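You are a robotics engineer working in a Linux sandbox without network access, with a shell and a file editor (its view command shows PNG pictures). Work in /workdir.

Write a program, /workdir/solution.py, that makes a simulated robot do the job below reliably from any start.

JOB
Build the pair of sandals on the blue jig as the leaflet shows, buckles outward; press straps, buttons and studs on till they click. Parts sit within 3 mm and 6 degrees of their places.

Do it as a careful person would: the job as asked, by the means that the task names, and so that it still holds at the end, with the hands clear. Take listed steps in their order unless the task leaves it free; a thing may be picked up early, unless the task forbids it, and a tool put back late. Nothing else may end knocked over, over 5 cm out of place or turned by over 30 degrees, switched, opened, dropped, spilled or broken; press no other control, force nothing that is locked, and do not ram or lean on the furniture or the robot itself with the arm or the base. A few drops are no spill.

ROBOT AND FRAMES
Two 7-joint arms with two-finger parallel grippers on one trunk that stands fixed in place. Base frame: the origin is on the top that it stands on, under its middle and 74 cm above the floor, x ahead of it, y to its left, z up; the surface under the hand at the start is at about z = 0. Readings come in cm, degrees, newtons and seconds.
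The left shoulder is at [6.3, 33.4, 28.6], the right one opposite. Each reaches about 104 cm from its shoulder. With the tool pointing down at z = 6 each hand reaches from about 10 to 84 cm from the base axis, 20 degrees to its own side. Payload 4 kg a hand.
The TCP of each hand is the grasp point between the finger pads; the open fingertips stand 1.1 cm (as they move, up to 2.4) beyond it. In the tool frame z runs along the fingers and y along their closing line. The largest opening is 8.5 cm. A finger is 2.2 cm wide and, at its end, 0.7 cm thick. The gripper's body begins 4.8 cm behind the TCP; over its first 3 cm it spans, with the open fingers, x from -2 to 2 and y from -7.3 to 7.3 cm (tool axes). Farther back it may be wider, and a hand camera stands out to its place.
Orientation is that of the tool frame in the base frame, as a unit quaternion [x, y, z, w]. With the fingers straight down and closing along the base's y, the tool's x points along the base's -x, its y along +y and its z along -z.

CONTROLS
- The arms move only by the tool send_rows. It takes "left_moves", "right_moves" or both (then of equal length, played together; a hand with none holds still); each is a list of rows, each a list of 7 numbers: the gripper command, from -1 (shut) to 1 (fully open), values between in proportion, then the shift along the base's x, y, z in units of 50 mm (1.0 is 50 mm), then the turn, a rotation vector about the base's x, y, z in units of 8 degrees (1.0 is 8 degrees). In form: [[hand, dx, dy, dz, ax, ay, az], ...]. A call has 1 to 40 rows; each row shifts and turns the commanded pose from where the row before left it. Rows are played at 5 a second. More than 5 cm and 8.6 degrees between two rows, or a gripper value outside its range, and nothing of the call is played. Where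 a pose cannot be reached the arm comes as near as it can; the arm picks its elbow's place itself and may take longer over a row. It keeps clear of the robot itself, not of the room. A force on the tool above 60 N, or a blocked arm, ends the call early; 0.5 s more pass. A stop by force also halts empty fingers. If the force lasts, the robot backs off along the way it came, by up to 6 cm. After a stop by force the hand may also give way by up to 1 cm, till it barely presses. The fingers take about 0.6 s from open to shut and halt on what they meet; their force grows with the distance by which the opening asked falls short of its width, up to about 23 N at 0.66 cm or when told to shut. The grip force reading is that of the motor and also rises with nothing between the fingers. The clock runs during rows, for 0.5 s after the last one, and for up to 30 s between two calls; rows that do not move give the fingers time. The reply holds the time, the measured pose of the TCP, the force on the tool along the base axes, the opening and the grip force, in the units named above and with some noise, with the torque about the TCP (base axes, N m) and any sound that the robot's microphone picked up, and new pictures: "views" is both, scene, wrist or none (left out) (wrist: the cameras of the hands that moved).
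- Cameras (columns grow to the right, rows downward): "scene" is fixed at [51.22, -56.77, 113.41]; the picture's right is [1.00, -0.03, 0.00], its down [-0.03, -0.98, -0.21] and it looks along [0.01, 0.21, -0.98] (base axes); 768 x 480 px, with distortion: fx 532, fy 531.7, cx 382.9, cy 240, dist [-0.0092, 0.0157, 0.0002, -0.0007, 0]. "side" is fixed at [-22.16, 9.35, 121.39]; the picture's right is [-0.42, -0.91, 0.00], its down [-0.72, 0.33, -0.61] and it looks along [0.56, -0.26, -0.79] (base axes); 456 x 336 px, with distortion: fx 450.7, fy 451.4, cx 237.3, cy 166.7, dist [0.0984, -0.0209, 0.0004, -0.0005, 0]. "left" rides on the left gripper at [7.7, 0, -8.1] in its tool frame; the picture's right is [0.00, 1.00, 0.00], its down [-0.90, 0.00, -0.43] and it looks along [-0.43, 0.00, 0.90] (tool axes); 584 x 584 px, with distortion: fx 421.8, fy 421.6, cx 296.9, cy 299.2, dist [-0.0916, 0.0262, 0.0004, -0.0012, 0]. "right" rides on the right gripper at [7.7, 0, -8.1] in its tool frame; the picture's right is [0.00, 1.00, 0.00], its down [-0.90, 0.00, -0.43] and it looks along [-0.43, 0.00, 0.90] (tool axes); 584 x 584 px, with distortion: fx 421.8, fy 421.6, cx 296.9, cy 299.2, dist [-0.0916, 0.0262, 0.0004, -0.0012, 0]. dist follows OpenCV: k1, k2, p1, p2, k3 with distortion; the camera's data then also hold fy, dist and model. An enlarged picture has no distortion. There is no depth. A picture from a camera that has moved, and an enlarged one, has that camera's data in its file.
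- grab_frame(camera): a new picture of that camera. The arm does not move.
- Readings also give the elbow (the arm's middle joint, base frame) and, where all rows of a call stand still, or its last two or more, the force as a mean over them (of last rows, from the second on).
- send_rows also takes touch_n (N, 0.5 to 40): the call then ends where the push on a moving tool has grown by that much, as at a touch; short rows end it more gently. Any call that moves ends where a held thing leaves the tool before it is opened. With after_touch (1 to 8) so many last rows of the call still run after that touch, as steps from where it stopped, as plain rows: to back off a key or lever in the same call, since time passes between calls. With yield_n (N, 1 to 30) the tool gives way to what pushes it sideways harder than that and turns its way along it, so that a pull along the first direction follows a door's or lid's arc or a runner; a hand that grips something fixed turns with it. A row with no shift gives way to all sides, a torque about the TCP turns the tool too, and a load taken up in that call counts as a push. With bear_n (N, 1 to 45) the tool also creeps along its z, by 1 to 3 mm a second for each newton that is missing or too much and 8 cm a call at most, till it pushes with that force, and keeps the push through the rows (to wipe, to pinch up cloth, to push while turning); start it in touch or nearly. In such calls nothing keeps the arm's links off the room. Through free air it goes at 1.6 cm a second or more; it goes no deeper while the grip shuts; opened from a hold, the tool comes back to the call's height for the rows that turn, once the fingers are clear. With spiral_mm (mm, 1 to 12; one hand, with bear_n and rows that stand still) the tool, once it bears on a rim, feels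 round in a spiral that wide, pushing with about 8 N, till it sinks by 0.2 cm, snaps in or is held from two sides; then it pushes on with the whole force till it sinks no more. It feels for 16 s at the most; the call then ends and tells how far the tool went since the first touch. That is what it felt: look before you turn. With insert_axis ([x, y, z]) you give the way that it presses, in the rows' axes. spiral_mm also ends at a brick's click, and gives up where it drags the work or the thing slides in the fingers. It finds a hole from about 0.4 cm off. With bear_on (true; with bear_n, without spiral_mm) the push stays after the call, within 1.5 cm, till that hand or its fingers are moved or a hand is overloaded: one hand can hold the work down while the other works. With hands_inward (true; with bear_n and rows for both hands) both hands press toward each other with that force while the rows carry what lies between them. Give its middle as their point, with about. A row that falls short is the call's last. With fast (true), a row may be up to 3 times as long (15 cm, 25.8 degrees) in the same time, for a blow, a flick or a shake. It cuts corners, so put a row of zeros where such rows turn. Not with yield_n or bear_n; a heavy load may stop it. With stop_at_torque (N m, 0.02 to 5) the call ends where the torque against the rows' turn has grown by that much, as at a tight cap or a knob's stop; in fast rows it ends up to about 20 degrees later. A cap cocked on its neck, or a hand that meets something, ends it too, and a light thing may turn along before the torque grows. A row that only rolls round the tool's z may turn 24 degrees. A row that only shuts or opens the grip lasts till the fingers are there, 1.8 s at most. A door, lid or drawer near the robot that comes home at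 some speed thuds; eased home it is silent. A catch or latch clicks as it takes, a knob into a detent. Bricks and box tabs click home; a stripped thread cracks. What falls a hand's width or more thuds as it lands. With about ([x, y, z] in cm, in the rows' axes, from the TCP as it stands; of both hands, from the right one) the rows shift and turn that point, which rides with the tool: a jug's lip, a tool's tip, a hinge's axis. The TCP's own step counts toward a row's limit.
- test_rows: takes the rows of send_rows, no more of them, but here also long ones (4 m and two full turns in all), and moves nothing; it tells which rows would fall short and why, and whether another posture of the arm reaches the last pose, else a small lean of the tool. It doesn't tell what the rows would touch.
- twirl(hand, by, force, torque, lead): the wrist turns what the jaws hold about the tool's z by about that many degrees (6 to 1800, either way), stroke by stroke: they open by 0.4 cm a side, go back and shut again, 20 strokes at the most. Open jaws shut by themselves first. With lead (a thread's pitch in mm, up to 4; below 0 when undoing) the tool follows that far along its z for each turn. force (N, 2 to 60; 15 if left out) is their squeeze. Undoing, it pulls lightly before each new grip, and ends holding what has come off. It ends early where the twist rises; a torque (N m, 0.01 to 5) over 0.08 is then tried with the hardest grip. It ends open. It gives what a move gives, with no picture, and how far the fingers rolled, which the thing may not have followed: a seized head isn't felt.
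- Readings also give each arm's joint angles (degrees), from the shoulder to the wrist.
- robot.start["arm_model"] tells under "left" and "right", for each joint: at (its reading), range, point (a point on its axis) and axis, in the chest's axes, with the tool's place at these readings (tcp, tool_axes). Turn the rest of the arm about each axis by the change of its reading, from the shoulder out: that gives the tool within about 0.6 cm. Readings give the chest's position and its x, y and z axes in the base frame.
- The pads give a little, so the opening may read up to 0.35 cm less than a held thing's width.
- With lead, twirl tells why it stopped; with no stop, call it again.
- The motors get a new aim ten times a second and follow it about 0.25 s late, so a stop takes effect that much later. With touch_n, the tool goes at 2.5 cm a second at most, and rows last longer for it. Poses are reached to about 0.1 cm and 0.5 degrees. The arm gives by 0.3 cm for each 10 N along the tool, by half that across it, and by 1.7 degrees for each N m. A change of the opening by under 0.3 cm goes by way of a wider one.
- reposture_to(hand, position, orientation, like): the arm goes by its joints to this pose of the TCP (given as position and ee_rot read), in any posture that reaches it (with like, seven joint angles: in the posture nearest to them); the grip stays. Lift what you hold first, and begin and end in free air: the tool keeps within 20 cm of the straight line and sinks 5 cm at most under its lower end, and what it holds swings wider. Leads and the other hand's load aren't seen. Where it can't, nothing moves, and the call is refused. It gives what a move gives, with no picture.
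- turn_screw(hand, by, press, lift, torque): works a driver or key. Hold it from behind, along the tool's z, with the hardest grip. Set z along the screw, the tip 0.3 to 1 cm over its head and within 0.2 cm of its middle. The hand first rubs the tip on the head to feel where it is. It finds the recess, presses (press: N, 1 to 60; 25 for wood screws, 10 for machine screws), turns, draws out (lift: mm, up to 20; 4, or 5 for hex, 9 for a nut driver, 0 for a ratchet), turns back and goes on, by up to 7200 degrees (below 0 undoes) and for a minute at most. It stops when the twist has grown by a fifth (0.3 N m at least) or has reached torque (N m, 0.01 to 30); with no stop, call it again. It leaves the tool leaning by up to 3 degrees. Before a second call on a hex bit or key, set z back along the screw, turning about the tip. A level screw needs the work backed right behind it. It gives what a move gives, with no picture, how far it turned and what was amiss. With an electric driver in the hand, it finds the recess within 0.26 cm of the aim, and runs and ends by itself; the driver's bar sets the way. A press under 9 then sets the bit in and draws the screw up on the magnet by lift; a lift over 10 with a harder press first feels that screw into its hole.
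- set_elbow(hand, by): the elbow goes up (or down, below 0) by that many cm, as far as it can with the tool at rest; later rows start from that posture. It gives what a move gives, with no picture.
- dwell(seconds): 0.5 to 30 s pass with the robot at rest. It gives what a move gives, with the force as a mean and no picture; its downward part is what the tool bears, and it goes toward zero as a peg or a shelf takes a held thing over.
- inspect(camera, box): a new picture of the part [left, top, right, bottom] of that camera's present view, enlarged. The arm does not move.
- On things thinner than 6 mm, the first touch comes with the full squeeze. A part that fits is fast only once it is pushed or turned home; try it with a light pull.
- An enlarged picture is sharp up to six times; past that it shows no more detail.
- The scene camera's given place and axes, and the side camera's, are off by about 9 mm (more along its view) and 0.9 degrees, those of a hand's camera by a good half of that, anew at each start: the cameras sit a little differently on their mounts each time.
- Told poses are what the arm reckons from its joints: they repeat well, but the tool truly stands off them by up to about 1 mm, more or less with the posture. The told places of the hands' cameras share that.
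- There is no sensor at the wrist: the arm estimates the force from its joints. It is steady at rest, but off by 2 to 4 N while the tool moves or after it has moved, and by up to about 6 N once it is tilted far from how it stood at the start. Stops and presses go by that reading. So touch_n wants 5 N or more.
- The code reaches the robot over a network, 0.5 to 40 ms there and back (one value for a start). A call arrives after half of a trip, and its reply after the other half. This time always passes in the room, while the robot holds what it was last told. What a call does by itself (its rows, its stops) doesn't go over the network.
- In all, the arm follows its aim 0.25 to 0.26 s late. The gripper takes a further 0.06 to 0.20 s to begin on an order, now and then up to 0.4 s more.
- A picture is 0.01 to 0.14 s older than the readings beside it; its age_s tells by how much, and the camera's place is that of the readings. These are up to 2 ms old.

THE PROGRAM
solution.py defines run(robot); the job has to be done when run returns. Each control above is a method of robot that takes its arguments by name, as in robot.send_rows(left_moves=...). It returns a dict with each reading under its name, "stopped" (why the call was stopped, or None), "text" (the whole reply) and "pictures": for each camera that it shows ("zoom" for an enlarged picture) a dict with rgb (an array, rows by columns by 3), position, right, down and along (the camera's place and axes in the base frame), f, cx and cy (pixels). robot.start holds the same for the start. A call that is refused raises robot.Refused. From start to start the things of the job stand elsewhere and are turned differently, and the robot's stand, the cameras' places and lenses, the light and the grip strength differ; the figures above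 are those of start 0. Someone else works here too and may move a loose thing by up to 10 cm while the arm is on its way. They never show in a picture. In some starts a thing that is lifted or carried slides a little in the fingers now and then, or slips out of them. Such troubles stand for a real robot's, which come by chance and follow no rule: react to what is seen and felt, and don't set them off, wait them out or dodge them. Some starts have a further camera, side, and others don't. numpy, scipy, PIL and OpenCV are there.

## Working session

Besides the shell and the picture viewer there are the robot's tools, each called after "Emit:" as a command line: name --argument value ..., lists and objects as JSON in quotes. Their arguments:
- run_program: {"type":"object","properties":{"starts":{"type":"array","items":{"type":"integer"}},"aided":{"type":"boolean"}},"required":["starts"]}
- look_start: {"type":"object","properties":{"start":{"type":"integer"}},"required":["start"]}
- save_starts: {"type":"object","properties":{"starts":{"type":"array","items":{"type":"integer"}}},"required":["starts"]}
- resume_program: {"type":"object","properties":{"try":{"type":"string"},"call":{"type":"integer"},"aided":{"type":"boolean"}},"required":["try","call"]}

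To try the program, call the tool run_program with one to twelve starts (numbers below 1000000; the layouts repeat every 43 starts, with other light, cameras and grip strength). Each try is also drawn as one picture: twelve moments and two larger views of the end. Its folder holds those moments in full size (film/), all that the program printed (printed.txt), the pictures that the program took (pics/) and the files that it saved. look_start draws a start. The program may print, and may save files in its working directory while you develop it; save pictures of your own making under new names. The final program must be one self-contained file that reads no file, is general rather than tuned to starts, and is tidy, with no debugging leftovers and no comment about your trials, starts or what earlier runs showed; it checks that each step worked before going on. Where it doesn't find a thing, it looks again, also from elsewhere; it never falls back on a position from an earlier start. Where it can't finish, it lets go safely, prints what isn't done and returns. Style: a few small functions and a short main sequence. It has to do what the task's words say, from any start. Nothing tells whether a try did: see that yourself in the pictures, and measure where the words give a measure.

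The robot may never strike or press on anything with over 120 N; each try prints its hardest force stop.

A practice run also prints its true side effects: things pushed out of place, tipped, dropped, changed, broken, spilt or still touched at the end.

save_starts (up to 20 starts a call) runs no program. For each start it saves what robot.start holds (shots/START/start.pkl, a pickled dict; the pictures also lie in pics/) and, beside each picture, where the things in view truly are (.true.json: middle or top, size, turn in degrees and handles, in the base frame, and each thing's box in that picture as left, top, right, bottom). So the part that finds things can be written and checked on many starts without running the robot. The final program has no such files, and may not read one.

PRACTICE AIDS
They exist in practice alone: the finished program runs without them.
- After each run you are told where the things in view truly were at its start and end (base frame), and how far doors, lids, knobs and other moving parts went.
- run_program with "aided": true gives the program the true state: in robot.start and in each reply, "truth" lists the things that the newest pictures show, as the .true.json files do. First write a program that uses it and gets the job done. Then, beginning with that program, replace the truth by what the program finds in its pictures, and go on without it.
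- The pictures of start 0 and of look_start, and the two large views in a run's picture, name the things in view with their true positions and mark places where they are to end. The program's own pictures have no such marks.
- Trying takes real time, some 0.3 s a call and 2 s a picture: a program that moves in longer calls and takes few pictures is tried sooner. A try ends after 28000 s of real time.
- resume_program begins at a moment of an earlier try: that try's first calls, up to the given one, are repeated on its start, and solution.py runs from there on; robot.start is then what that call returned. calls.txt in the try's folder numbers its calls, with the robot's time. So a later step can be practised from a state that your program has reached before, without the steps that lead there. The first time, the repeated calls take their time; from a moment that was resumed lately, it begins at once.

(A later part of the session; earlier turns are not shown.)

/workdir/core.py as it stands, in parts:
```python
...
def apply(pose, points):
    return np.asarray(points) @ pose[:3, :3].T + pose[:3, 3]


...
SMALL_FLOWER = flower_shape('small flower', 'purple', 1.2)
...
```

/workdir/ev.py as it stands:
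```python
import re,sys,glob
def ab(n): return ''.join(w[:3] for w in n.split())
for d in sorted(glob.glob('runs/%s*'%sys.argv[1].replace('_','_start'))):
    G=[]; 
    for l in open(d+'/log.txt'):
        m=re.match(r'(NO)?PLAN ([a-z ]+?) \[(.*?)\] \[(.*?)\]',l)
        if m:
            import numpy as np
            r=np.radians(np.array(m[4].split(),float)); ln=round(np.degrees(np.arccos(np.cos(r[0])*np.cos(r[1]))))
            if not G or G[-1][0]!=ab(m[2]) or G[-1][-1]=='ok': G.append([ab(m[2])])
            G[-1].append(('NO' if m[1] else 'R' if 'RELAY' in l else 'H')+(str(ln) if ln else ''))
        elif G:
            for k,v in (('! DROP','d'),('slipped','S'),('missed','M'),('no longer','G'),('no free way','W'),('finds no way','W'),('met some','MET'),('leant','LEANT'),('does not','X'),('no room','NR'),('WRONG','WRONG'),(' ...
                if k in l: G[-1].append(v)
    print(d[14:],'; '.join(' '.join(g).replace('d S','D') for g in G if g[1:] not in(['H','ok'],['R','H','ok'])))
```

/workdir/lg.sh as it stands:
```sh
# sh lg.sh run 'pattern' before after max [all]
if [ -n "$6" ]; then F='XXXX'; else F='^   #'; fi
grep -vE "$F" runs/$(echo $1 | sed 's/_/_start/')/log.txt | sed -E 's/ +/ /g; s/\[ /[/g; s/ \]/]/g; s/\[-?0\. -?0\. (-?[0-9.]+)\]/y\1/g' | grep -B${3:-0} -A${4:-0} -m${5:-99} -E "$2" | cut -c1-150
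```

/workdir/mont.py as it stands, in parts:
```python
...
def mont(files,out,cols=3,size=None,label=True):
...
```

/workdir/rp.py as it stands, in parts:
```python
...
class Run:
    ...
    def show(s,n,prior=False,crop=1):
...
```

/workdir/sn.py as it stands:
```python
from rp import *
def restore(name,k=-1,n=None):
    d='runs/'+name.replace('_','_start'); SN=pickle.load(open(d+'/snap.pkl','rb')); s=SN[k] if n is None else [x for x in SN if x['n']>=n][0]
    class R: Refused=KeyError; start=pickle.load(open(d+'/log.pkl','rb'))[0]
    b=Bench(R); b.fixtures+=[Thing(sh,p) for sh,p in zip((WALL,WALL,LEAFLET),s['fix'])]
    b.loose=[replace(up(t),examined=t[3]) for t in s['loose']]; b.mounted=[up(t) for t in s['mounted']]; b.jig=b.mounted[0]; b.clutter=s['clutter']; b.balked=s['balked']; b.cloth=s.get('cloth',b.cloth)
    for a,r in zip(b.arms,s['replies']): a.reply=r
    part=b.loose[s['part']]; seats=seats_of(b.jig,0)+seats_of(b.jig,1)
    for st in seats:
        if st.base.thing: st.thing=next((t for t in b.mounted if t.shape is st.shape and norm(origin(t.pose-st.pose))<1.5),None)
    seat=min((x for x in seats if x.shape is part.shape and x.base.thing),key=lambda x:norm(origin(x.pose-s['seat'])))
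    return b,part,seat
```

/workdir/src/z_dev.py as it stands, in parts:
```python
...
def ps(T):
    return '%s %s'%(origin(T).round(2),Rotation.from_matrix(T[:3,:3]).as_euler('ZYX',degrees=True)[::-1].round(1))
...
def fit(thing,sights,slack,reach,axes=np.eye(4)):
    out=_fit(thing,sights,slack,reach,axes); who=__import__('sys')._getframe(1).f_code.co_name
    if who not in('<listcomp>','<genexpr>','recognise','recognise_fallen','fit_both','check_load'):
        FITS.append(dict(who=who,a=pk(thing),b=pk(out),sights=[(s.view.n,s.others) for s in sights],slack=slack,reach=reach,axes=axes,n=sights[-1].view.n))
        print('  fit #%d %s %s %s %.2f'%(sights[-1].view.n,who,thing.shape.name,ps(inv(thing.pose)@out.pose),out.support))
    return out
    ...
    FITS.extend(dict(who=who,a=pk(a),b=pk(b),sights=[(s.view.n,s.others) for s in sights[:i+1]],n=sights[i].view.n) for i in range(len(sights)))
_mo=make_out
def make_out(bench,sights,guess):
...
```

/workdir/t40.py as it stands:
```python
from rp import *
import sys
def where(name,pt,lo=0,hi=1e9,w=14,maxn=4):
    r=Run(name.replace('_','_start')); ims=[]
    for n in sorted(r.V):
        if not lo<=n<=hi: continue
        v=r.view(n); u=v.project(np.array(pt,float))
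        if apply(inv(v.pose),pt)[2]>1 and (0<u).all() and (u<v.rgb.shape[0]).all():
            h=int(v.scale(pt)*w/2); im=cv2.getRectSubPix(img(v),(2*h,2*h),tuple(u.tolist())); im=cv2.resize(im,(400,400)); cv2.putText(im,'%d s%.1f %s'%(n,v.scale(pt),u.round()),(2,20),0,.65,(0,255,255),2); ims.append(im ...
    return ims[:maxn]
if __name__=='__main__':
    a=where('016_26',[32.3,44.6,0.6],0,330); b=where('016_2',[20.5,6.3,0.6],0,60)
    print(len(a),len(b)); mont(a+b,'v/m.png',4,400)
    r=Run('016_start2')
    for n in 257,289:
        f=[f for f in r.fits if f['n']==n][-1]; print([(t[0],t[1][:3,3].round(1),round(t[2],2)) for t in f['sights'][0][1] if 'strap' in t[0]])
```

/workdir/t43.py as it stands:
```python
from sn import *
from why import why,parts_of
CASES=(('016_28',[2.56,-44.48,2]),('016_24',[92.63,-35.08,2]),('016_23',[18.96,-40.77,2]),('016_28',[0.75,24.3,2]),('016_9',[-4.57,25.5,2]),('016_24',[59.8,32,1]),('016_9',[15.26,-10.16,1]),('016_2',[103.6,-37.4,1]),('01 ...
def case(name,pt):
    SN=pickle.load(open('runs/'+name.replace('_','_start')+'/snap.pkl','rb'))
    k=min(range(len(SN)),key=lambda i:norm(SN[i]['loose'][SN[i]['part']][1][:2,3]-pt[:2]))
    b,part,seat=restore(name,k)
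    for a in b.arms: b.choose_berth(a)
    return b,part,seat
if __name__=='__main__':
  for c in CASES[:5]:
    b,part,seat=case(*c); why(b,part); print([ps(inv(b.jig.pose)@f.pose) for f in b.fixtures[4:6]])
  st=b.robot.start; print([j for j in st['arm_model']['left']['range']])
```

Emit:
run_program --starts '[11,17,18,19,22,25,29,2,24,28,7,23]' --aided true

```text
start 11: the program ran to its end; ended at 878 s after 482 calls; force stops 0; side effects: none; picture: runs/020_start11/film.png
truly, at the start (base frame, cm): left sandal sole middle [30.9, 17.3, 1.2], turned -90.0 degrees; left footbed middle [27.6, 27.2, 2.0], turned -91.0 degrees; heel cushion middle [49.4, 5.1, 0.6], turned -27.0 degrees; large flower middle [41.8, 32.5, 2.0], turned -87.0 degrees; small flower middle [41.5, 38.5, 2.0], turned -87.0 degrees; right sandal sole middle [10.5, -9.4, 1.2], turned -5.0 degrees; right footbed middle [38.3, -21.2, 2.0], turned -78.0 degrees; heel cushion middle [52.1, -0.2, 0.6], turned -164.0 degrees; large flower middle [39.4, -31.6, 2.0], turned -75.0 degrees; small flower middle [40.9, -37.4, 2.0], turned -75.0 degrees; left toe strap middle [1.6, 12.6, 3.1], turned -31.0 degrees; left middle strap middle [30.0, 39.3, 3.4], turned -63.0 degrees; left heel strap middle [50.1, 13.0, 2.6], turned -164.0 degrees; flower button middle [49.6, -13.5, 0.6], turned 8.0 degrees; strap stud middle [56.7, 29.1, 0.6], turned 134.0 degrees; right toe strap middle [58.2, -37.1, 3.1], turned 123.0 degrees
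truly, at the end (base frame, cm): left sandal sole middle [35.0, 18.3, 0.9], turned 83.0 degrees; left footbed middle [27.6, 27.2, 2.0], turned -91.0 degrees; heel cushion middle [49.4, 5.1, 0.6], turned -27.0 degrees; large flower middle [41.8, 32.5, 2.0], turned -87.0 degrees; small flower middle [37.7, -8.7, 6.9], turned -152.0 degrees; right sandal sole middle [33.6, -8.7, 2.2], turned -91.0 degrees; right footbed middle [33.5, -8.7, 3.0], turned -91.0 degrees; heel cushion middle [27.7, -8.6, 2.7], turned 161.0 degrees; large flower middle [37.7, -8.7, 6.4], turned -32.0 degrees; small flower middle [40.9, -37.4, 2.0], turned -75.0 degrees; left toe strap middle [1.6, 12.6, 3.1], turned -31.0 degrees; left middle strap middle [30.0, 39.3, 3.4], turned -63.0 degrees; left heel strap middle [50.1, 13.0, 2.6], turned -164.0 degrees; flower button middle [49.6, -13.5, 0.6], turned 8.0 degrees; strap stud middle [56.7, 29.1, 0.6], turned 134.0 degrees; right toe strap middle [37.7, -8.9, 4.7], turned -91.0 degrees
Not done (dev): ['left sole'] the left sole is nowhere to be seen
Setback: the right heel strap is no longer where it was.
Both sandals are built.
END sim 878 real 1480 cpu 145 pics 170

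start 17: the program ran to its end; ended at 1099 s after 642 calls; force stops 0; side effects: none; picture: runs/020_start17/film.png
truly, at the start (base frame, cm): left sandal sole middle [21.7, -17.5, 1.2], turned -9.0 degrees; left footbed middle [20.6, -0.1, 2.0], turned -44.0 degrees; heel cushion middle [40.0, -2.6, 0.6], turned -23.0 degrees; large flower middle [43.6, 4.3, 2.0], turned -48.0 degrees; small flower middle [39.6, 8.8, 2.0], turned -48.0 degrees; right sandal sole middle [60.9, -34.4, 1.2], turned -46.0 degrees; right footbed middle [66.6, -41.9, 2.0], turned -41.0 degrees; heel cushion middle [71.0, -47.7, 0.6], turned -124.0 degrees; large flower middle [72.3, -25.6, 2.0], turned -45.0 degrees; small flower middle [76.6, -29.9, 2.0], turned -45.0 degrees; left toe strap middle [36.5, 22.2, 3.1], turned 114.0 degrees; left middle strap middle [31.5, 13.4, 3.4], turned 54.0 degrees; left heel strap middle [17.7, 8.8, 2.6], turned -130.0 degrees; flower button middle [52.5, -2.4, 0.6], turned 83.0 degrees; strap stud middle [32.1, -4.6, 0.6], turned -163.0 degrees; right toe strap middle [51.7, -58.7, 3.1], turned -108.0 degrees
truly, at the end (base frame, cm): left sandal sole middle [42.4, -16.1, 2.2], turned -45.0 degrees; left footbed middle [42.4, -16.1, 3.0], turned -45.0 degrees; heel cushion middle [38.2, -20.3, 2.7], turned -36.0 degrees; large flower middle [45.3, -13.3, 6.4], turned -45.0 degrees; small flower middle [45.3, -13.2, 6.9], turned -45.0 degrees; right sandal sole middle [51.1, -24.8, 2.2], turned -46.0 degrees; right footbed middle [51.0, -24.8, 3.0], turned -46.0 degrees; heel cushion middle [46.9, -28.9, 2.7], turned -114.0 degrees; large flower middle [54.0, -21.9, 6.4], turned -46.0 degrees; small flower middle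 [54.0, -21.9, 6.9], turned -46.0 degrees; left toe strap middle [45.2, -13.1, 4.7], turned -45.0 degrees; left middle strap middle [41.8, -16.5, 5.0], turned -45.0 degrees; left heel strap middle [37.8, -20.5, 4.2], turned -45.0 degrees; flower button middle [45.3, -13.2, 7.8], turned 132.0 degrees; strap stud middle [41.9, -16.6, 8.3], turned 176.0 degrees; right toe strap middle [54.1, -22.0, 4.7], turned -46.0 degrees
Both sandals are built.
END sim 1099 real 1705 cpu 92 pics 189

start 18: the program ran to its end; ended at 1375 s after 800 calls; force stops 0; side effects: none; picture: runs/020_start18/film.png
truly, at the start (base frame, cm): left sandal sole middle [33.3, 17.1, 1.2], turned -90.0 degrees; left footbed middle [34.6, 26.9, 2.0], turned -79.0 degrees; heel cushion middle [54.8, -3.3, 0.6], turned -55.0 degrees; large flower middle [55.6, 24.0, 2.0], turned -61.0 degrees; small flower middle [52.7, 29.3, 2.0], turned -61.0 degrees; right sandal sole middle [31.1, -21.7, 1.2], turned -92.0 degrees; right footbed middle [32.1, -31.4, 2.0], turned -95.0 degrees; heel cushion middle [31.6, -38.6, 0.6], turned -54.0 degrees; large flower middle [47.7, -24.1, 2.0], turned -96.0 degrees; small flower middle [47.1, -30.1, 2.0], turned -96.0 degrees; left toe strap middle [37.9, 36.9, 3.1], turned 92.0 degrees; left middle strap middle [18.1, 15.7, 3.4], turned -43.0 degrees; left heel strap middle [16.0, 43.2, 2.6], turned 25.0 degrees; flower button middle [49.6, -5.9, 0.6], turned 172.0 degrees; strap stud middle [52.4, -15.1, 0.6], turned 148.0 degrees; right toe strap middle [14.4, -10.8, 3.1], turned -115.0 degrees
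truly, at the end (base frame, cm): left sandal sole middle [33.6, 3.8, 2.2], turned -90.0 degrees; left footbed middle [33.5, 3.8, 3.0], turned -90.0 degrees; heel cushion middle [27.7, 3.8, 2.7], turned -25.0 degrees; large flower middle [37.7, 3.9, 6.4], turned -91.0 degrees; small flower middle [52.7, 29.3, 2.0], turned -61.0 degrees; right sandal sole middle [33.6, -8.6, 2.2], turned -90.0 degrees; right footbed middle [33.6, -8.7, 3.0], turned -90.0 degrees; heel cushion middle [27.7, -8.6, 2.7], turned 14.0 degrees; large flower middle [37.7, -8.5, 6.4], turned -150.0 degrees; small flower middle [37.7, -8.6, 6.9], turned -30.0 degrees; left toe strap middle [37.7, 4.0, 4.7], turned -90.0 degrees; left middle strap middle [32.9, 4.0, 5.0], turned -90.0 degrees; left heel strap middle [27.2, 3.9, 4.2], turned -90.0 degrees; flower button middle [37.7, 3.8, 7.8], turned 88.0 degrees; strap stud middle [32.9, 3.9, 8.3], turned -153.0 degrees; right toe strap middle [37.7, -8.7, 4.7], turned -90.0 degrees
Setback: the right arm finds no way.
Setback: the fingers missed the left heel strap.
Not done (dev): ['small flower'] the small flower is nowhere to be seen
Both sandals are built.
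END sim 1375 real 2139 cpu 115 pics 219

start 19: the program ran to its end; ended at 1491 s after 817 calls; force stops 0; side effects: none; picture: runs/020_start19/film.png
truly, at the start (base frame, cm): left sandal sole middle [25.4, -17.1, 1.2], turned -22.0 degrees; left footbed middle [18.7, -3.3, 2.0], turned -27.0 degrees; heel cushion middle [16.9, 9.0, 0.6], turned 55.0 degrees; large flower middle [33.0, 3.2, 2.0], turned -38.0 degrees; small flower middle [28.3, 6.9, 2.0], turned -38.0 degrees; right sandal sole middle [42.6, -47.7, 1.2], turned 70.0 degrees; right footbed middle [66.6, -39.4, 2.0], turned -56.0 degrees; heel cushion middle [72.2, -12.9, 0.6], turned 122.0 degrees; large flower middle [85.2, -26.8, 2.0], turned -75.0 degrees; small flower middle [86.7, -32.6, 2.0], turned -75.0 degrees; left toe strap middle [46.6, 4.4, 3.1], turned 129.0 degrees; left middle strap middle [22.4, 17.0, 3.4], turned -130.0 degrees; left heel strap middle [39.3, -0.6, 2.6], turned 48.0 degrees; flower button middle [37.6, 13.5, 0.6], turned -127.0 degrees; strap stud middle [39.7, 9.0, 0.6], turned -8.0 degrees; right toe strap middle [76.6, -18.7, 3.1], turned -55.0 degrees
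truly, at the end (base frame, cm): left sandal sole middle [42.4, -16.1, 2.2], turned -45.0 degrees; left footbed middle [42.5, -16.1, 3.0], turned -45.0 degrees; heel cushion middle [38.3, -20.3, 2.7], turned 2.0 degrees; large flower middle [45.4, -13.1, 6.4], turned -105.0 degrees; small flower middle [53.9, -22.0, 6.9], turned -105.0 degrees; right sandal sole middle [51.0, -24.9, 2.2], turned -45.0 degrees; right footbed middle [51.0, -25.0, 3.0], turned -45.0 degrees; heel cushion middle [46.8, -29.1, 2.7], turned 106.0 degrees; large flower middle [53.9, -22.0, 6.4], turned -105.0 degrees; small flower middle [45.3, -13.2, 6.9], turned -164.0 degrees; left toe strap middle [45.2, -13.1, 4.7], turned -45.0 degrees; left middle strap middle [41.8, -16.5, 5.0], turned -45.0 degrees; left heel strap middle [37.9, -20.5, 4.2], turned -45.0 degrees; flower button middle [45.3, -13.2, 7.8], turned -174.0 degrees; strap stud middle [43.3, -14.6, 3.9], turned -51.0 degrees; right toe strap middle [54.0, -22.1, 4.7], turned -45.0 degrees
Setback: neither hand can get at the small flower.
Setback: neither hand can get at the yellow stud.
Not done (dev): ['yellow stud'] 
Both sandals are built.
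END sim 1491 real 2273 cpu 175 pics 225

start 22: the program ran to its end; ended at 1275 s after 743 calls; force stops 0; side effects: none; picture: runs/020_start22/film.png
truly, at the start (base frame, cm): left sandal sole middle [17.5, 4.9, 1.2], turned -95.0 degrees; left footbed middle [22.9, 15.8, 2.0], turned -89.0 degrees; heel cushion middle [54.4, 29.5, 0.6], turned -147.0 degrees; large flower middle [48.4, 20.1, 2.0], turned -90.0 degrees; small flower middle [48.4, 26.1, 2.0], turned -90.0 degrees; right sandal sole middle [29.6, -33.2, 1.2], turned -91.0 degrees; right footbed middle [23.4, -43.0, 2.0], turned -82.0 degrees; large flower middle [45.6, -38.1, 2.0], turned -100.0 degrees; small flower middle [44.6, -44.0, 2.0], turned -100.0 degrees; left toe strap middle [27.4, 26.8, 3.1], turned 103.0 degrees; left middle strap middle [57.4, 12.6, 3.4], turned 110.0 degrees; left heel strap middle [37.3, 9.8, 2.6], turned -140.0 degrees; flower button middle [43.4, -28.9, 0.6], turned 107.0 degrees; strap stud middle [49.9, -2.3, 0.6], turned -18.0 degrees; right toe strap middle [55.3, -47.5, 3.1], turned -29.0 degrees; right middle strap middle [18.7, -22.8, 3.4], turned -25.0 degrees
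truly, at the end (base frame, cm): left sandal sole middle [33.4, -6.2, 2.2], turned -89.0 degrees; left footbed middle [33.5, -6.1, 3.0], turned -89.0 degrees; heel cushion middle [27.6, -6.2, 2.7], turned 124.0 degrees; large flower middle [37.5, -6.1, 6.4], turned 31.0 degrees; small flower middle [37.6, -6.1, 6.9], turned -150.0 degrees; right sandal sole middle [33.4, -18.7, 2.2], turned -91.0 degrees; right footbed middle [33.5, -18.7, 3.0], turned -91.0 degrees; heel cushion middle [27.5, -18.7, 2.7], turned 162.0 degrees; large flower middle [37.6, -18.7, 6.4], turned -90.0 degrees; small flower middle [37.6, -18.7, 6.9], turned -90.0 degrees; left toe strap middle [37.6, -6.0, 4.7], turned -89.0 degrees; left middle strap middle [32.8, -6.0, 5.0], turned -89.0 degrees; left heel strap middle [27.1, -6.1, 4.2], turned -89.0 degrees; flower button middle [37.6, -6.1, 7.8], turned -162.0 degrees; strap stud middle [32.8, -6.1, 8.3], turned -16.0 degrees; right toe strap middle [37.6, -18.9, 4.7], turned -90.0 degrees
Setback: the left heel strap is no longer where it was.
Setback: the left heel strap is no longer where it was.
Setback: the fingers missed the left middle strap.
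Both sandals are built.
END sim 1275 real 1901 cpu 84 pics 198

start 25: the program ran to its end; ended at 1847 s after 949 calls; force stops 0; side effects: none; picture: runs/020_start25/film.png
truly, at the start (base frame, cm): left sandal sole middle [22.3, -14.6, 1.2], turned -83.0 degrees; left footbed middle [23.2, -1.7, 2.0], turned -74.0 degrees; heel cushion middle [52.3, -36.2, 0.6], turned 60.0 degrees; large flower middle [41.8, -0.5, 2.0], turned -107.0 degrees; small flower middle [43.6, 5.2, 2.0], turned -107.0 degrees; right sandal sole middle [31.8, -50.7, 1.2], turned -92.0 degrees; right footbed middle [30.5, -62.0, 2.0], turned -95.0 degrees; heel cushion middle [51.0, -71.1, 0.6], turned -40.0 degrees; large flower middle [43.0, -59.0, 2.0], turned -85.0 degrees; small flower middle [43.5, -65.0, 2.0], turned -85.0 degrees; left toe strap middle [42.1, -11.6, 3.1], turned -155.0 degrees; left middle strap middle [61.8, 9.9, 3.4], turned -108.0 degrees; left heel strap middle [15.3, 12.1, 2.6], turned 96.0 degrees; flower button middle [48.9, -7.2, 0.6], turned -64.0 degrees; strap stud middle [53.2, -50.9, 0.6], turned -135.0 degrees; right toe strap middle [16.1, -55.4, 3.1], turned -173.0 degrees
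truly, at the end (base frame, cm): left sandal sole middle [33.6, -26.4, 2.2], turned -89.0 degrees; left footbed middle [33.6, -26.4, 3.0], turned -90.0 degrees; heel cushion middle [27.7, -38.7, 2.7], turned -3.0 degrees; large flower middle [37.7, -26.4, 6.4], turned -149.0 degrees; small flower middle [37.7, -26.4, 6.9], turned -149.0 degrees; right sandal sole middle [33.6, -38.6, 2.2], turned -90.0 degrees; right footbed middle [33.6, -38.6, 3.0], turned -90.0 degrees; heel cushion middle [35.1, -33.8, 1.6], turned 32.0 degrees; large flower middle [37.7, -38.6, 6.4], turned -29.0 degrees; small flower middle [37.7, -38.6, 6.9], turned -29.0 degrees; left toe strap middle [37.7, -26.2, 4.7], turned -90.0 degrees; left middle strap middle [32.9, -26.2, 5.0], turned -90.0 degrees; left heel strap middle [27.3, -26.3, 4.2], turned -90.0 degrees; flower button middle [37.7, -26.3, 7.8], turned -147.0 degrees; strap stud middle [32.9, -26.3, 8.3], turned -104.0 degrees; right toe strap middle [37.7, -38.7, 4.7], turned -90.0 degrees
Not done (dev): ['heel cushion'] the heel cushion is nowhere to be seen
Setback: the left footbed is no longer where it was.
Setback: the right arm has no free way.
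Both sandals are built.
END sim 1847 real 2889 cpu 376 pics 300

start 29: the program ran to its end; ended at 1364 s after 760 calls; force stops 0; side effects: none; picture: runs/020_start29/film.png
truly, at the start (base frame, cm): left sandal sole middle [17.8, -14.3, 1.2], turned -84.0 degrees; left footbed middle [24.9, -3.7, 2.0], turned -87.0 degrees; heel cushion middle [7.4, -0.4, 0.6], turned -152.0 degrees; large flower middle [47.0, -0.2, 2.0], turned -97.0 degrees; small flower middle [47.7, 5.8, 2.0], turned -97.0 degrees; right sandal sole middle [23.0, -51.5, 1.2], turned -92.0 degrees; right footbed middle [26.1, -61.2, 2.0], turned -90.0 degrees; heel cushion middle [46.3, -26.2, 0.6], turned -47.0 degrees; large flower middle [45.9, -58.5, 2.0], turned -105.0 degrees; small flower middle [44.4, -64.3, 2.0], turned -105.0 degrees; left toe strap middle [40.4, 13.7, 3.1], turned -21.0 degrees; left middle strap middle [32.6, -11.5, 3.4], turned -164.0 degrees; left heel strap middle [26.0, 6.8, 2.6], turned 86.0 degrees; flower button middle [3.1, -15.4, 0.6], turned 7.0 degrees; strap stud middle [50.3, -7.8, 0.6], turned 101.0 degrees; right toe strap middle [28.8, -71.8, 3.1], turned -122.0 degrees
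truly, at the end (base frame, cm): left sandal sole middle [28.7, -26.3, 2.2], turned -89.0 degrees; left footbed middle [28.7, -26.2, 3.0], turned -90.0 degrees; heel cushion middle [22.8, -26.3, 2.7], turned -129.0 degrees; large flower middle [32.8, -26.2, 6.4], turned -89.0 degrees; small flower middle [32.8, -26.2, 6.9], turned -150.0 degrees; right sandal sole middle [28.6, -38.7, 2.2], turned -90.0 degrees; right footbed middle [28.7, -38.8, 3.0], turned -89.0 degrees; heel cushion middle [22.8, -38.8, 2.7], turned -68.0 degrees; large flower middle [32.8, -38.7, 6.4], turned -89.0 degrees; small flower middle [32.8, -38.7, 6.9], turned -89.0 degrees; left toe strap middle [32.8, -26.1, 4.7], turned -89.0 degrees; left middle strap middle [28.0, -26.1, 5.0], turned -89.0 degrees; left heel strap middle [22.4, -26.2, 4.2], turned -89.0 degrees; flower button middle [32.8, -26.2, 7.8], turned 41.0 degrees; strap stud middle [28.0, -26.2, 8.3], turned 18.0 degrees; right toe strap middle [32.8, -38.8, 4.7], turned -89.0 degrees
Setback: the green stud is no longer where it was.
Both sandals are built.
END sim 1364 real 2097 cpu 132 pics 207

start 2: the program ran to its end; ended at 1678 s after 952 calls; force stops 0; side effects: none; picture: runs/020_start2/film.png
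truly, at the start (base frame, cm): left sandal sole middle [26.9, -31.4, 1.2], turned -165.0 degrees; left footbed middle [30.9, -7.1, 2.0], turned -58.0 degrees; heel cushion middle [30.2, 3.4, 0.6], turned -53.0 degrees; large flower middle [37.0, 6.3, 2.0], turned -51.0 degrees; small flower middle [33.2, 11.0, 2.0], turned -51.0 degrees; right sandal sole middle [65.6, -42.9, 1.2], turned -47.0 degrees; right footbed middle [73.4, -49.6, 2.0], turned -47.0 degrees; heel cushion middle [49.4, -45.5, 0.6], turned -36.0 degrees; large flower middle [85.9, -43.8, 2.0], turned -23.0 degrees; small flower middle [91.4, -46.2, 2.0], turned -23.0 degrees; left toe strap middle [51.0, 4.0, 3.1], turned -127.0 degrees; left middle strap middle [45.4, -8.0, 3.4], turned 42.0 degrees; left heel strap middle [38.6, -16.7, 2.6], turned -179.0 degrees; flower button middle [20.5, 6.3, 0.6], turned 87.0 degrees; strap stud middle [57.0, -0.9, 0.6], turned -161.0 degrees; right toe strap middle [95.5, -37.0, 3.1], turned 145.0 degrees
truly, at the end (base frame, cm): left sandal sole middle [49.5, -23.2, 2.2], turned -45.0 degrees; left footbed middle [49.5, -23.1, 3.0], turned -45.0 degrees; heel cushion middle [45.3, -27.3, 2.7], turned -102.0 degrees; large flower middle [52.4, -20.2, 6.4], turned -105.0 degrees; small flower middle [52.4, -20.3, 6.9], turned -105.0 degrees; right sandal sole middle [58.1, -31.9, 2.2], turned -45.0 degrees; right footbed middle [58.2, -31.9, 3.0], turned -46.0 degrees; heel cushion middle [54.0, -36.0, 2.7], turned -19.0 degrees; large flower middle [61.0, -29.0, 6.4], turned 15.0 degrees; small flower middle [61.0, -29.0, 6.9], turned 15.0 degrees; left toe strap middle [52.3, -20.2, 4.7], turned -45.0 degrees; left middle strap middle [48.9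, -23.5, 5.0], turned -45.0 degrees; left heel strap middle [44.9, -27.6, 4.2], turned -45.0 degrees; strap stud middle [49.0, -23.6, 8.3], turned 92.0 degrees; right toe strap middle [61.2, -29.1, 4.7], turned -45.0 degrees; right middle strap middle [57.8, -32.5, 5.0], turned -45.0 degrees
Setback: the yellow button is no longer where it was.
Not done (dev): ['yellow button'] the yellow button is nowhere to be seen
Both sandals are built.
END sim 1678 real 2620 cpu 216 pics 262

start 24: the program ran to its end; ended at 1844 s after 1060 calls; force stops 0; side effects: none; picture: runs/020_start24/film.png
truly, at the start (base frame, cm): left sandal sole middle [29.1, -12.4, 1.2], turned 126.0 degrees; left footbed middle [24.6, -1.9, 2.0], turned -45.0 degrees; heel cushion middle [25.7, 13.8, 0.6], turned 168.0 degrees; large flower middle [37.1, 5.2, 2.0], turned -60.0 degrees; small flower middle [34.1, 10.4, 2.0], turned -60.0 degrees; right sandal sole middle [58.5, -35.9, 1.2], turned -47.0 degrees; right footbed middle [67.4, -43.1, 2.0], turned -27.0 degrees; heel cushion middle [55.3, -49.7, 0.6], turned 173.0 degrees; large flower middle [78.4, -33.1, 2.0], turned -47.0 degrees; small flower middle [82.5, -37.5, 2.0], turned -47.0 degrees; left toe strap middle [44.1, -3.3, 3.1], turned 173.0 degrees; left middle strap middle [49.4, 25.4, 3.4], turned 7.0 degrees; left heel strap middle [7.8, -7.9, 2.6], turned 168.0 degrees; flower button middle [42.9, 10.5, 0.6], turned 168.0 degrees; strap stud middle [15.5, 3.3, 0.6], turned -83.0 degrees; right toe strap middle [92.7, -35.1, 3.1], turned 19.0 degrees
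truly, at the end (base frame, cm): left sandal sole middle [42.4, -16.0, 2.2], turned -44.0 degrees; left footbed middle [42.4, -16.0, 3.0], turned -44.0 degrees; heel cushion middle [38.3, -20.2, 2.7], turned 124.0 degrees; large flower middle [45.3, -13.0, 6.4], turned -105.0 degrees; small flower middle [45.3, -13.0, 6.9], turned -105.0 degrees; right sandal sole middle [51.1, -24.8, 2.2], turned -46.0 degrees; right footbed middle [51.2, -24.8, 3.0], turned -46.0 degrees; heel cushion middle [46.9, -28.9, 2.7], turned -166.0 degrees; large flower middle [54.2, -21.9, 6.4], turned -166.0 degrees; small flower middle [54.1, -21.9, 6.9], turned -46.0 degrees; left toe strap middle [45.2, -13.0, 4.7], turned -45.0 degrees; left middle strap middle [41.8, -16.3, 5.0], turned -45.0 degrees; left heel strap middle [37.9, -20.4, 4.2], turned -45.0 degrees; flower button middle [45.3, -13.0, 7.8], turned 86.0 degrees; strap stud middle [41.9, -16.4, 8.3], turned -140.0 degrees; right toe strap middle [54.2, -22.0, 4.7], turned -46.0 degrees
Both sandals are built.
END sim 1844 real 2822 cpu 191 pics 286

start 28: the program ran to its end; ended at 2092 s after 1054 calls; force stops 0; side effects: none; picture: runs/020_start28/film.png
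truly, at the start (base frame, cm): left sandal sole middle [10.9, 12.1, 1.2], turned -1.0 degrees; left footbed middle [25.8, 18.7, 2.0], turned -91.0 degrees; heel cushion middle [51.0, 27.0, 0.6], turned 37.0 degrees; large flower middle [42.0, 23.0, 2.0], turned -90.0 degrees; small flower middle [42.0, 29.0, 2.0], turned -90.0 degrees; right sandal sole middle [4.7, -17.2, 1.2], turned -38.0 degrees; right footbed middle [28.7, -39.4, 2.0], turned -87.0 degrees; heel cushion middle [39.4, -23.0, 0.6], turned -58.0 degrees; large flower middle [48.9, -34.5, 2.0], turned -70.0 degrees; small flower middle [50.9, -40.1, 2.0], turned -70.0 degrees; left toe strap middle [34.2, 35.1, 3.1], turned 92.0 degrees; left middle strap middle [46.8, 7.2, 3.4], turned 171.0 degrees; left heel strap middle [22.7, 29.4, 2.6], turned 146.0 degrees; flower button middle [44.6, 15.4, 0.6], turned -78.0 degrees; strap stud middle [36.8, 8.7, 0.6], turned -115.0 degrees; right toe strap middle [2.7, -44.4, 3.1], turned 88.0 degrees
truly, at the end (base frame, cm): left sandal sole middle [28.5, -1.3, 2.2], turned -90.0 degrees; left footbed middle [28.5, -1.3, 3.0], turned -90.0 degrees; heel cushion middle [22.6, -1.3, 2.7], turned -56.0 degrees; large flower middle [42.0, 23.2, 2.0], turned -91.0 degrees; small flower middle [42.0, 29.1, 2.0], turned -90.0 degrees; right sandal sole middle [28.6, -13.7, 2.2], turned -91.0 degrees; right footbed middle [28.6, -13.8, 3.0], turned -91.0 degrees; heel cushion middle [22.7, -13.7, 2.7], turned -55.0 degrees; large flower middle [48.9, -34.5, 2.0], turned -70.0 degrees; small flower middle [50.9, -40.1, 2.0], turned -70.0 degrees; left toe strap middle [32.6, 19.7, 1.1], turned -60.0 degrees; left middle strap middle [27.8, -1.1, 5.0],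 turned -89.0 degrees; left heel strap middle [22.2, -1.2, 4.2], turned -89.0 degrees; flower button middle [44.6, 15.4, 0.6], turned -78.0 degrees; strap stud middle [34.6, 14.5, 1.0], turned 179.0 degrees; right toe strap middle [2.7, -44.4, 3.1], turned 88.0 degrees
Setback: the fingers missed the right toe strap.
Not done (dev): ['left toe strap', 'right toe strap'] a step failed again and again
Not done (dev): ['yellow stud'] the yellow stud is nowhere to be seen
Both sandals are built.
END sim 2092 real 2844 cpu 298 pics 306

start 7: the program ran to its end; ended at 1755 s after 1023 calls; force stops 0; side effects: none; picture: runs/020_start7/film.png
truly, at the start (base frame, cm): left sandal sole middle [19.4, -13.4, 1.2], turned -42.0 degrees; left footbed middle [20.0, 1.7, 2.0], turned -48.0 degrees; heel cushion middle [40.6, 2.7, 0.6], turned -73.0 degrees; large flower middle [32.3, 14.4, 2.0], turned -50.0 degrees; small flower middle [28.4, 18.9, 2.0], turned -50.0 degrees; right sandal sole middle [33.3, -44.7, 1.2], turned 79.0 degrees; right footbed middle [65.7, -38.0, 2.0], turned -40.0 degrees; heel cushion middle [51.5, -0.2, 0.6], turned -92.0 degrees; large flower middle [77.2, -29.2, 2.0], turned -44.0 degrees; small flower middle [81.5, -33.4, 2.0], turned -44.0 degrees; left toe strap middle [40.5, 25.1, 3.1], turned 106.0 degrees; left middle strap middle [10.5, 3.5, 3.4], turned 54.0 degrees; left heel strap middle [18.6, 17.0, 2.6], turned 176.0 degrees; flower button middle [33.8, -2.6, 0.6], turned 0.0 degrees; strap stud middle [28.0, -28.1, 0.6], turned -129.0 degrees; right toe strap middle [86.5, -12.4, 3.1], turned 23.0 degrees
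truly, at the end (base frame, cm): left sandal sole middle [38.8, -12.5, 2.2], turned -46.0 degrees; left footbed middle [38.9, -12.5, 3.0], turned -46.0 degrees; heel cushion middle [34.7, -16.6, 2.7], turned -85.0 degrees; large flower middle [41.8, -9.7, 6.4], turned -46.0 degrees; small flower middle [41.8, -9.6, 6.9], turned -106.0 degrees; right sandal sole middle [47.6, -21.3, 2.2], turned -46.0 degrees; right footbed middle [47.6, -21.3, 3.0], turned -46.0 degrees; heel cushion middle [43.4, -25.4, 2.7], turned -70.0 degrees; large flower middle [50.6, -18.4, 6.4], turned -106.0 degrees; small flower middle [50.6, -18.4, 6.9], turned -166.0 degrees; left toe strap middle [41.7, -9.6, 4.7], turned -46.0 degrees; left middle strap middle [38.2, -12.9, 5.0], turned -46.0 degrees; left heel strap middle [34.2, -16.9, 4.2], turned -45.0 degrees; flower button middle [41.8, -9.7, 7.8], turned -42.0 degrees; strap stud middle [38.3, -13.0, 8.3], turned -146.0 degrees; right toe strap middle [50.6, -18.5, 4.7], turned -46.0 degrees
Setback: the fingers missed the right heel strap.
Setback: the fingers missed the small flower.
Setback: neither hand can get at the green button.
Both sandals are built.
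END sim 1756 real 2578 cpu 167 pics 247

start 23: the program ran to its end; ended at 2022 s after 970 calls; force stops 0; side effects: none; picture: runs/020_start23/film.png
truly, at the start (base frame, cm): left sandal sole middle [26.1, -13.2, 1.2], turned -88.0 degrees; left footbed middle [24.1, -2.4, 2.0], turned -76.0 degrees; heel cushion middle [18.4, 8.6, 0.6], turned 66.0 degrees; large flower middle [45.1, -5.0, 2.0], turned -82.0 degrees; small flower middle [44.3, 0.9, 2.0], turned -82.0 degrees; right sandal sole middle [29.4, -52.3, 1.2], turned -85.0 degrees; right footbed middle [26.3, -63.6, 2.0], turned -78.0 degrees; heel cushion middle [46.1, -41.8, 0.6], turned -57.0 degrees; large flower middle [43.1, -61.8, 2.0], turned -80.0 degrees; small flower middle [44.1, -67.8, 2.0], turned -80.0 degrees; left toe strap middle [40.3, -14.6, 3.1], turned 98.0 degrees; left middle strap middle [46.8, 11.7, 3.4], turned 60.0 degrees; left heel strap middle [11.4, -20.5, 2.6], turned -9.0 degrees; flower button middle [43.3, -22.7, 0.6], turned -67.0 degrees; strap stud middle [46.3, -30.6, 0.6], turned 117.0 degrees; right toe strap middle [51.9, -58.3, 3.1], turned -42.0 degrees
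truly, at the end (base frame, cm): left sandal sole middle [28.6, -26.3, 2.2], turned -90.0 degrees; left footbed middle [28.6, -26.3, 3.0], turned -90.0 degrees; heel cushion middle [22.8, -26.3, 2.7], turned 38.0 degrees; large flower middle [32.8, -26.3, 6.4], turned -90.0 degrees; small flower middle [32.8, -26.4, 6.9], turned 150.0 degrees; right sandal sole middle [28.7, -38.8, 2.2], turned -90.0 degrees; right footbed middle [28.7, -38.8, 3.0], turned -90.0 degrees; heel cushion middle [22.9, -38.8, 2.7], turned 3.0 degrees; large flower middle [32.8, -38.7, 6.4], turned -90.0 degrees; small flower middle [32.8, -38.7, 6.9], turned -90.0 degrees; left toe strap middle [32.7, -26.2, 4.7], turned -90.0 degrees; left middle strap middle [27.9, -26.2, 5.0], turned -89.0 degrees; left heel strap middle [22.3, -26.2, 4.2], turned -90.0 degrees; flower button middle [32.7, -26.3, 7.8], turned -38.0 degrees; strap stud middle [27.9, -26.3, 8.3], turned 120.0 degrees; right toe strap middle [32.8, -38.9, 4.7], turned -90.0 degrees
Setback: the fingers missed the right heel strap.
Setback: the fingers missed the right heel strap.
Not done (dev): ['right heel strap'] a step failed again and again
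Both sandals are built.
END sim 2022 real 2967 cpu 322 pics 268
```

```bash
cd /workdir; python3 ev.py 020; sh lg.sh 020_11 'DROP left sole' 0 8 1 | grep -E 'see|PLAN|Not|DROP'; echo; sh lg.sh 020_18 'Not done' 12 0 1 | grep -E 'see|PLAN|Not|DROP';  sh lg.sh 020_18 'finds no way' 4 0 1 all
```

```text
11 lefsol H D; rigsol H ok FAIL; righeestr H G H ok
17 lefsol H D H ok; leffoo H D R9 H ok; larflo H D H ok
18 rigsol H D R18 H ok; heecus H D H ok; lefheestr H W R M H ok; leftoestr H D H ok; larflo H D H ok; smaflo H ok FAIL; grebut H D R87 R95 H ok
19 righeestr H D R90 R89 H ok; smaflo R D R180 R180 NO180 R180 H ok; yelstu H D NO; grestu H D H ok; yelstu NO FAIL
2 heecus H D H ok; rigfoo H m ok; larflo R S H ok; smaflo R S H ok; yelbut H G FAIL; yelstu H D R180 R180 R180 R180 R90 H ok
22 rigfoo H m ok; lefheestr H G H G H ok; lefmidstr H M R H ok; larflo H D R180 H ok; smaflo H D H ok
23 righeestr R S; righeestr R128 M R130 M R129 M R127 M R180 M R180 M R180 M R180 M R180 M R180 M R180 M NO180 R180 M R180 M R180 M NO180 R180 M R180 M FAIL; rigtoestr H S; rigtoestr R90 H ok; smaflo H D R180 R90 H ok; grestu H m ok
24 rigfoo H S H ok; righeestr H D; righeestr R180 R90 H ok; leftoestr H m m m ok; larflo H S H ok; larflo H D H ok; smaflo R H S H ok; yelbut H m ok; grebut H D H ok; yelstu H D R180 R90 S; yelstu R180 R180 S R180 R180 R91 H ok
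25 heecus H D WRONG FAIL; leffoo H D R11 G H ok; lefheestr H D; lefheestr R81 R90 H ok; leftoestr H D R94 H ok; grebut H W H ok
28 heecus H G H ok; lefmidstr H D; rigmidstr H D R98 H ok; lefmidstr R95 H ok; leftoestr H D; rigtoestr R M R M R M R M R M R M R M R M R M R M R M R M R M R M R M R M R M R M R M FAIL; yelstu H D; grestu H D H ok FAIL
29 heecus R7 H ok; grebut H D; grebut R87 R90 H ok; grestu H G H D H ok
7 rigfoo H S H m ok; righeestr H D R90 M R90 R90 H ok; rigmidstr H D; lefmidstr H m m m m ok; rigmidstr R90 H ok PA PA; smaflo R D H S R180 M H ok; grebut H D NO94 R94 R93 H ok
! DROP left sole
 see #65 #63 left sole (1.00) -> left sole [33.46 8.13 0.43] [-1.3 -1.8 -92.1] 0.03 cpu 5.0
 see #69 #71 right sole (0.96) -> right sole [10.58 -9.4 -0.] y-4.3 0.79 cpu 0.3
PLAN right sole [10.58 -9.4 -0.] y-4.3 0.79 left tilt 0 cost 217 22 home cpu 0.5

 see #573 #575 small flower (0.94) -> small flower [46.92 -30.08 1.7] y24. 0.97 cpu 0.2
PLAN small flower [46.92 -30.08 1.7] y24. 0.97 right tilt 0 cost 25 33 home cpu 0.4
Not done (dev): ['small flower'] the small flower is nowhere to be seen
 #336 t577 repo l p[37.39 26.27 54.76] F[-0. 1. -2.] gap 8.53 [8 0 -4 62 0 110 142] 
 REFUSED reposture_to it found no way there; nothing moved [77. 57. -0. 45. -13. 62. 42.]
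 #338 t579 repo r p[44.04 10.39 39.63] F[0. 1. 0.] gap 8.53 [48 28 4 54 -7 86 69] 
 REFUSED reposture_to it found no way there; nothing moved [77. 57. -0. 45. -13. 62. 42.]
Setback: the right arm finds no way.
```

```bash
cd /workdir && cat > t74.py <<'EOF'
from t43 import *
from t40 import where
ims=where('020_11',[35,18.3,.9],66,68,w=30,maxn=1)+where('020_18',[52.7,29.3,2],0,20,w=20,maxn=1)
r=Run('020_start11'); f=[f for f in r.fits if f['who']=='make_out' and norm(f['a'][1][:2,3]-[35,18.3])<5 and f['n']>67]; print([(x['n'],x['b'][0],ps(x['b'][1]),round(x['b'][2],2)) for x in f[::2]])
ims+=[r.show(x['n']) for x in f[:2]]
b,part,seat=restore('020_18',0); print([ps(inv(b.jig.pose)@f.pose) for f in b.fixtures[4:]],apply(inv(b.jig.pose),[52.7,29.3,2]),[(t.centre,t.support) for t in b.loose if t.shape is SMALL_FLOWER])
r=Run('020_start18'); print([(f['n'],f['b'][1][:3,3],round(f['b'][2],2)) for f in r.fits if f['b'][0]=='small flower' and f['who']=='recognise'])
for name,pt in ('020_19',[43.3,-14.6]),('020_25',[35.1,-33.8]):
    r=Run(name.replace('_','_start')); f=[f for f in r.fits if f['who']=='make_out' and norm(f['b'][1][:2,3]-pt)<2]; print([(x['n'],x['b'][0],ps(x['b'][1]),round(x['b'][2],2)) for x in f[::2][:7]]); ims+=[r.show(x['n']) for x in f[:2]]
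mont(ims,'v/m.png',4,400)
EOF
python3 t74.py;  sh lg.sh 020_28 'missed the right toe' 12 0 1 all;  sh lg.sh 020_23 'PLAN right heel.*180' 0 9 1 all; sh lg.sh 020_2 'PLAN yellow button' 0 10 1
```

```text
[]
['[-0.8  45.59  0.  ] [0. 0. 1.]', '[46. -0.  0.] [  0.   0. -90.]', '[-1.2 26.2  0.2] [62.  0.  0.]'] [-31.9  19.2   2. ] [(array([ 47.23, -30.41,   1.95]), 0.9423076923076923)]
[(10, array([ 47.17, -30.3 ,   1.7 ]), 0.85), (10, array([ 80.43, -17.35,   1.7 ]), 0.56), (12, array([ 47.23, -30.41,   1.7 ]), 0.94), (12, array([ 78.51, -11.93,   1.7 ]), 0.21), (14, array([ 47.05, -30.12,   1.7 ]), 0.79), (573, array([ 46.94, -30.14,   1.7 ]), 0.95), (604, array([ 80.71, -17.19,   1.7 ]), 0.57), (616, array([ 74.34, -16.89,   1.7 ]), 0.43)]
[(747, 'yellow stud', '[ 43.21 -14.6    3.3 ] [   0.    -0.  -119.5]', 0.87), (749, 'yellow stud', '[ 43.21 -14.6    3.3 ] [   0.    -0.  -119.5]', 0.87), (749, 'yellow stud', '[ 43.21 -14.6    3.3 ] [   0.    -0.  -119.5]', 0.87), (810, 'yellow stud', '[ 43.19 -14.58   3.22] [   0.    -0.  -122.3]', 0.82), (810, 'yellow stud', '[ 43.19 -14.58   3.22] [   0.    -0.  -123.6]', 0.8), (810, 'yellow stud', '[ 43.19 -14.58   3.22] [   0.   -0. -120.]', 0.82)]
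[(144, 'yellow stud', '[ 35.06 -33.64   2.  ] [178.2  16.3  94.3]', 0.78), (144, 'yellow stud', '[ 35.06 -33.64   2.  ] [178.2  16.3  94.3]', 0.78), (144, 'yellow stud', '[ 35.06 -33.64   2.  ] [178.2  16.3  94.3]', 0.78), (182, 'heel cushion', '[ 35.16 -33.82   1.06] [   9.1    1.5 -118.6]', 0.72), (184, 'heel cushion', '[ 35.16 -33.82   1.06] [   9.1    1.5 -118.6]', 0.72), (184, 'heel cushion', '[ 34.95 -33.73   2.38] [166.2 -11.1  12. ]', 0.79), (259, 'yellow stud', '[ 35.26 -34.04   2.12] [ 136.2   -4.3 -147.6]', 0.82)]
 #538 t949 repo r p[15.73 -41.46 16.64] F[2. 1. 0.] gap 8.53 [-10 26 -2 128 14 71 144] 
 see #536 #539 right toe strap (0.47) -> right toe strap [2.55 -44.53 -0.] y87.8 0.90 cpu 0.3
 fit #536 face_buckle right toe strap y-0. y-0. 0.90
PLAN right toe strap [2.55 -44.53 -0.] y87.8 0.9 right tilt 58 cost 1985 80 RELAY [47.99 -1.17 1.34] [-71.9 -5.7 139.1] cpu 1.7
 #540 t952 repo l p[37.39 26.32 54.76] F[2. 1. -1.] gap 8.48 [3 0 -9 62 0 110 -20] 
 #541 t960 repo r p[17.73 -43.5 17.3] F[2. 2. 1.] gap 8.53 [-12 37 1 117 14 82 8] 
 #542 t965 send r p[8.67 -44.17 11.68] F[2. 0. 2.] gap 1.35 right hand out of reach, approached as far as the arm can: row 6 (row 6: the arm would mee
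 fit #543 pick_up right toe strap [0.05 -0.02 0.05] y-0.2 0.98
 #544 t968 send r p[5.13 -44.38 9.46] F[2. 1. 4.] gap 1.35 right hand out of reach, approached as far as the arm can: row 12 (row 12: the arm would me
 #545 t969 send r p[5.13 -44.38 9.46] F[2. 2. 3.] gap 2.29 
 #546 t972 send r p[17.76 -43.49 17.36] F[1. 2. 2.] gap 2.29 
 #547 t974 send r p[17.78 -43.43 17.33] F[1. 2. 2.] gap 8.53 
Setback: the fingers missed the right toe strap.
PLAN right heel strap [4.59 -39.41 5.69] [128.8 12.9 -52.4] 0.87 right tilt 62 cost 2846 442 RELAY [33.56 -5.5 2.86] [180. -87. -45.] cpu 0.5
 #282 t552 repo r p[23.26 -46.66 15.6] F[-1. 1. 1.] gap 8.53 [-14 46 3 104 15 90 -49] 
 #283 t557 send r p[14.25 -43.78 10.95] F[-1. 3. 2.] gap 2.40 
 fit #284 pick_up right heel strap [-0.05 0.06 -0.08] [-0.1 0.5 -0.4] 0.84
 #285 t563 send r p[6.51 -41.09 6.34] F[2. 1. 4.] gap 2.65 TOUCH
 #286 t564 send r p[6.46 -41.16 6.41] F[1. 2. 5.] gap 3.75 
 #287 t567 send r p[23.05 -46.65 15.67] F[-1. 2. 1.] gap 3.51 
 #288 t568 send r p[23.04 -46.65 15.65] F[-1. 3. 2.] gap 8.53 
Setback: the fingers missed the right heel strap.
 #289 t571 repo r p[11.32 -45.51 19.7] F[-2. -2. 1.] gap 8.53 [-46 9 2 129 9 70 -73] 
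PLAN yellow button [20.42 6.23 -0.] y-8. 1.0 right tilt 0 cost 313 11 home cpu 4.5
 fit #617 pick_up yellow button [0.03 -0.03 0.] y-1.1 0.47
Setback: the yellow button is no longer where it was.
 see #624 #622 yellow button (1.00) -> yellow button [20.44 6.21 0.] y6.6 0.63 cpu 4.2
 see #624 #622 yellow button (0.63) -> yellow button [20.44 6.21 0.] y6.6 0.63 cpu 4.3
 see #624 #622 yellow button (0.63) -> yellow button [20.44 6.21 0.] y6.6 0.63 cpu 4.7
 see #656 #653 yellow button (0.24) -> yellow button [33.07 10.98 0.29] [3.1 6. 4.2] 0.12 cpu 0.1
 see #662 #659 yellow button (0.00) -> yellow button [20.42 6.22 0.] y-2.9 0.63 cpu 5.0
 see #662 #659 yellow button (0.63) -> yellow button [20.42 6.22 0.] y-2.9 0.63 cpu 6.2
 see #662 #659 yellow button (0.63) -> yellow button [20.42 6.22 0.] y-2.9 0.63 cpu 6.2
 see #689 #692 yellow button (0.71) -> yellow button [71.13 -51.75 0.03] [34.7 14.4 141.3] 0.29 cpu 2.6
```

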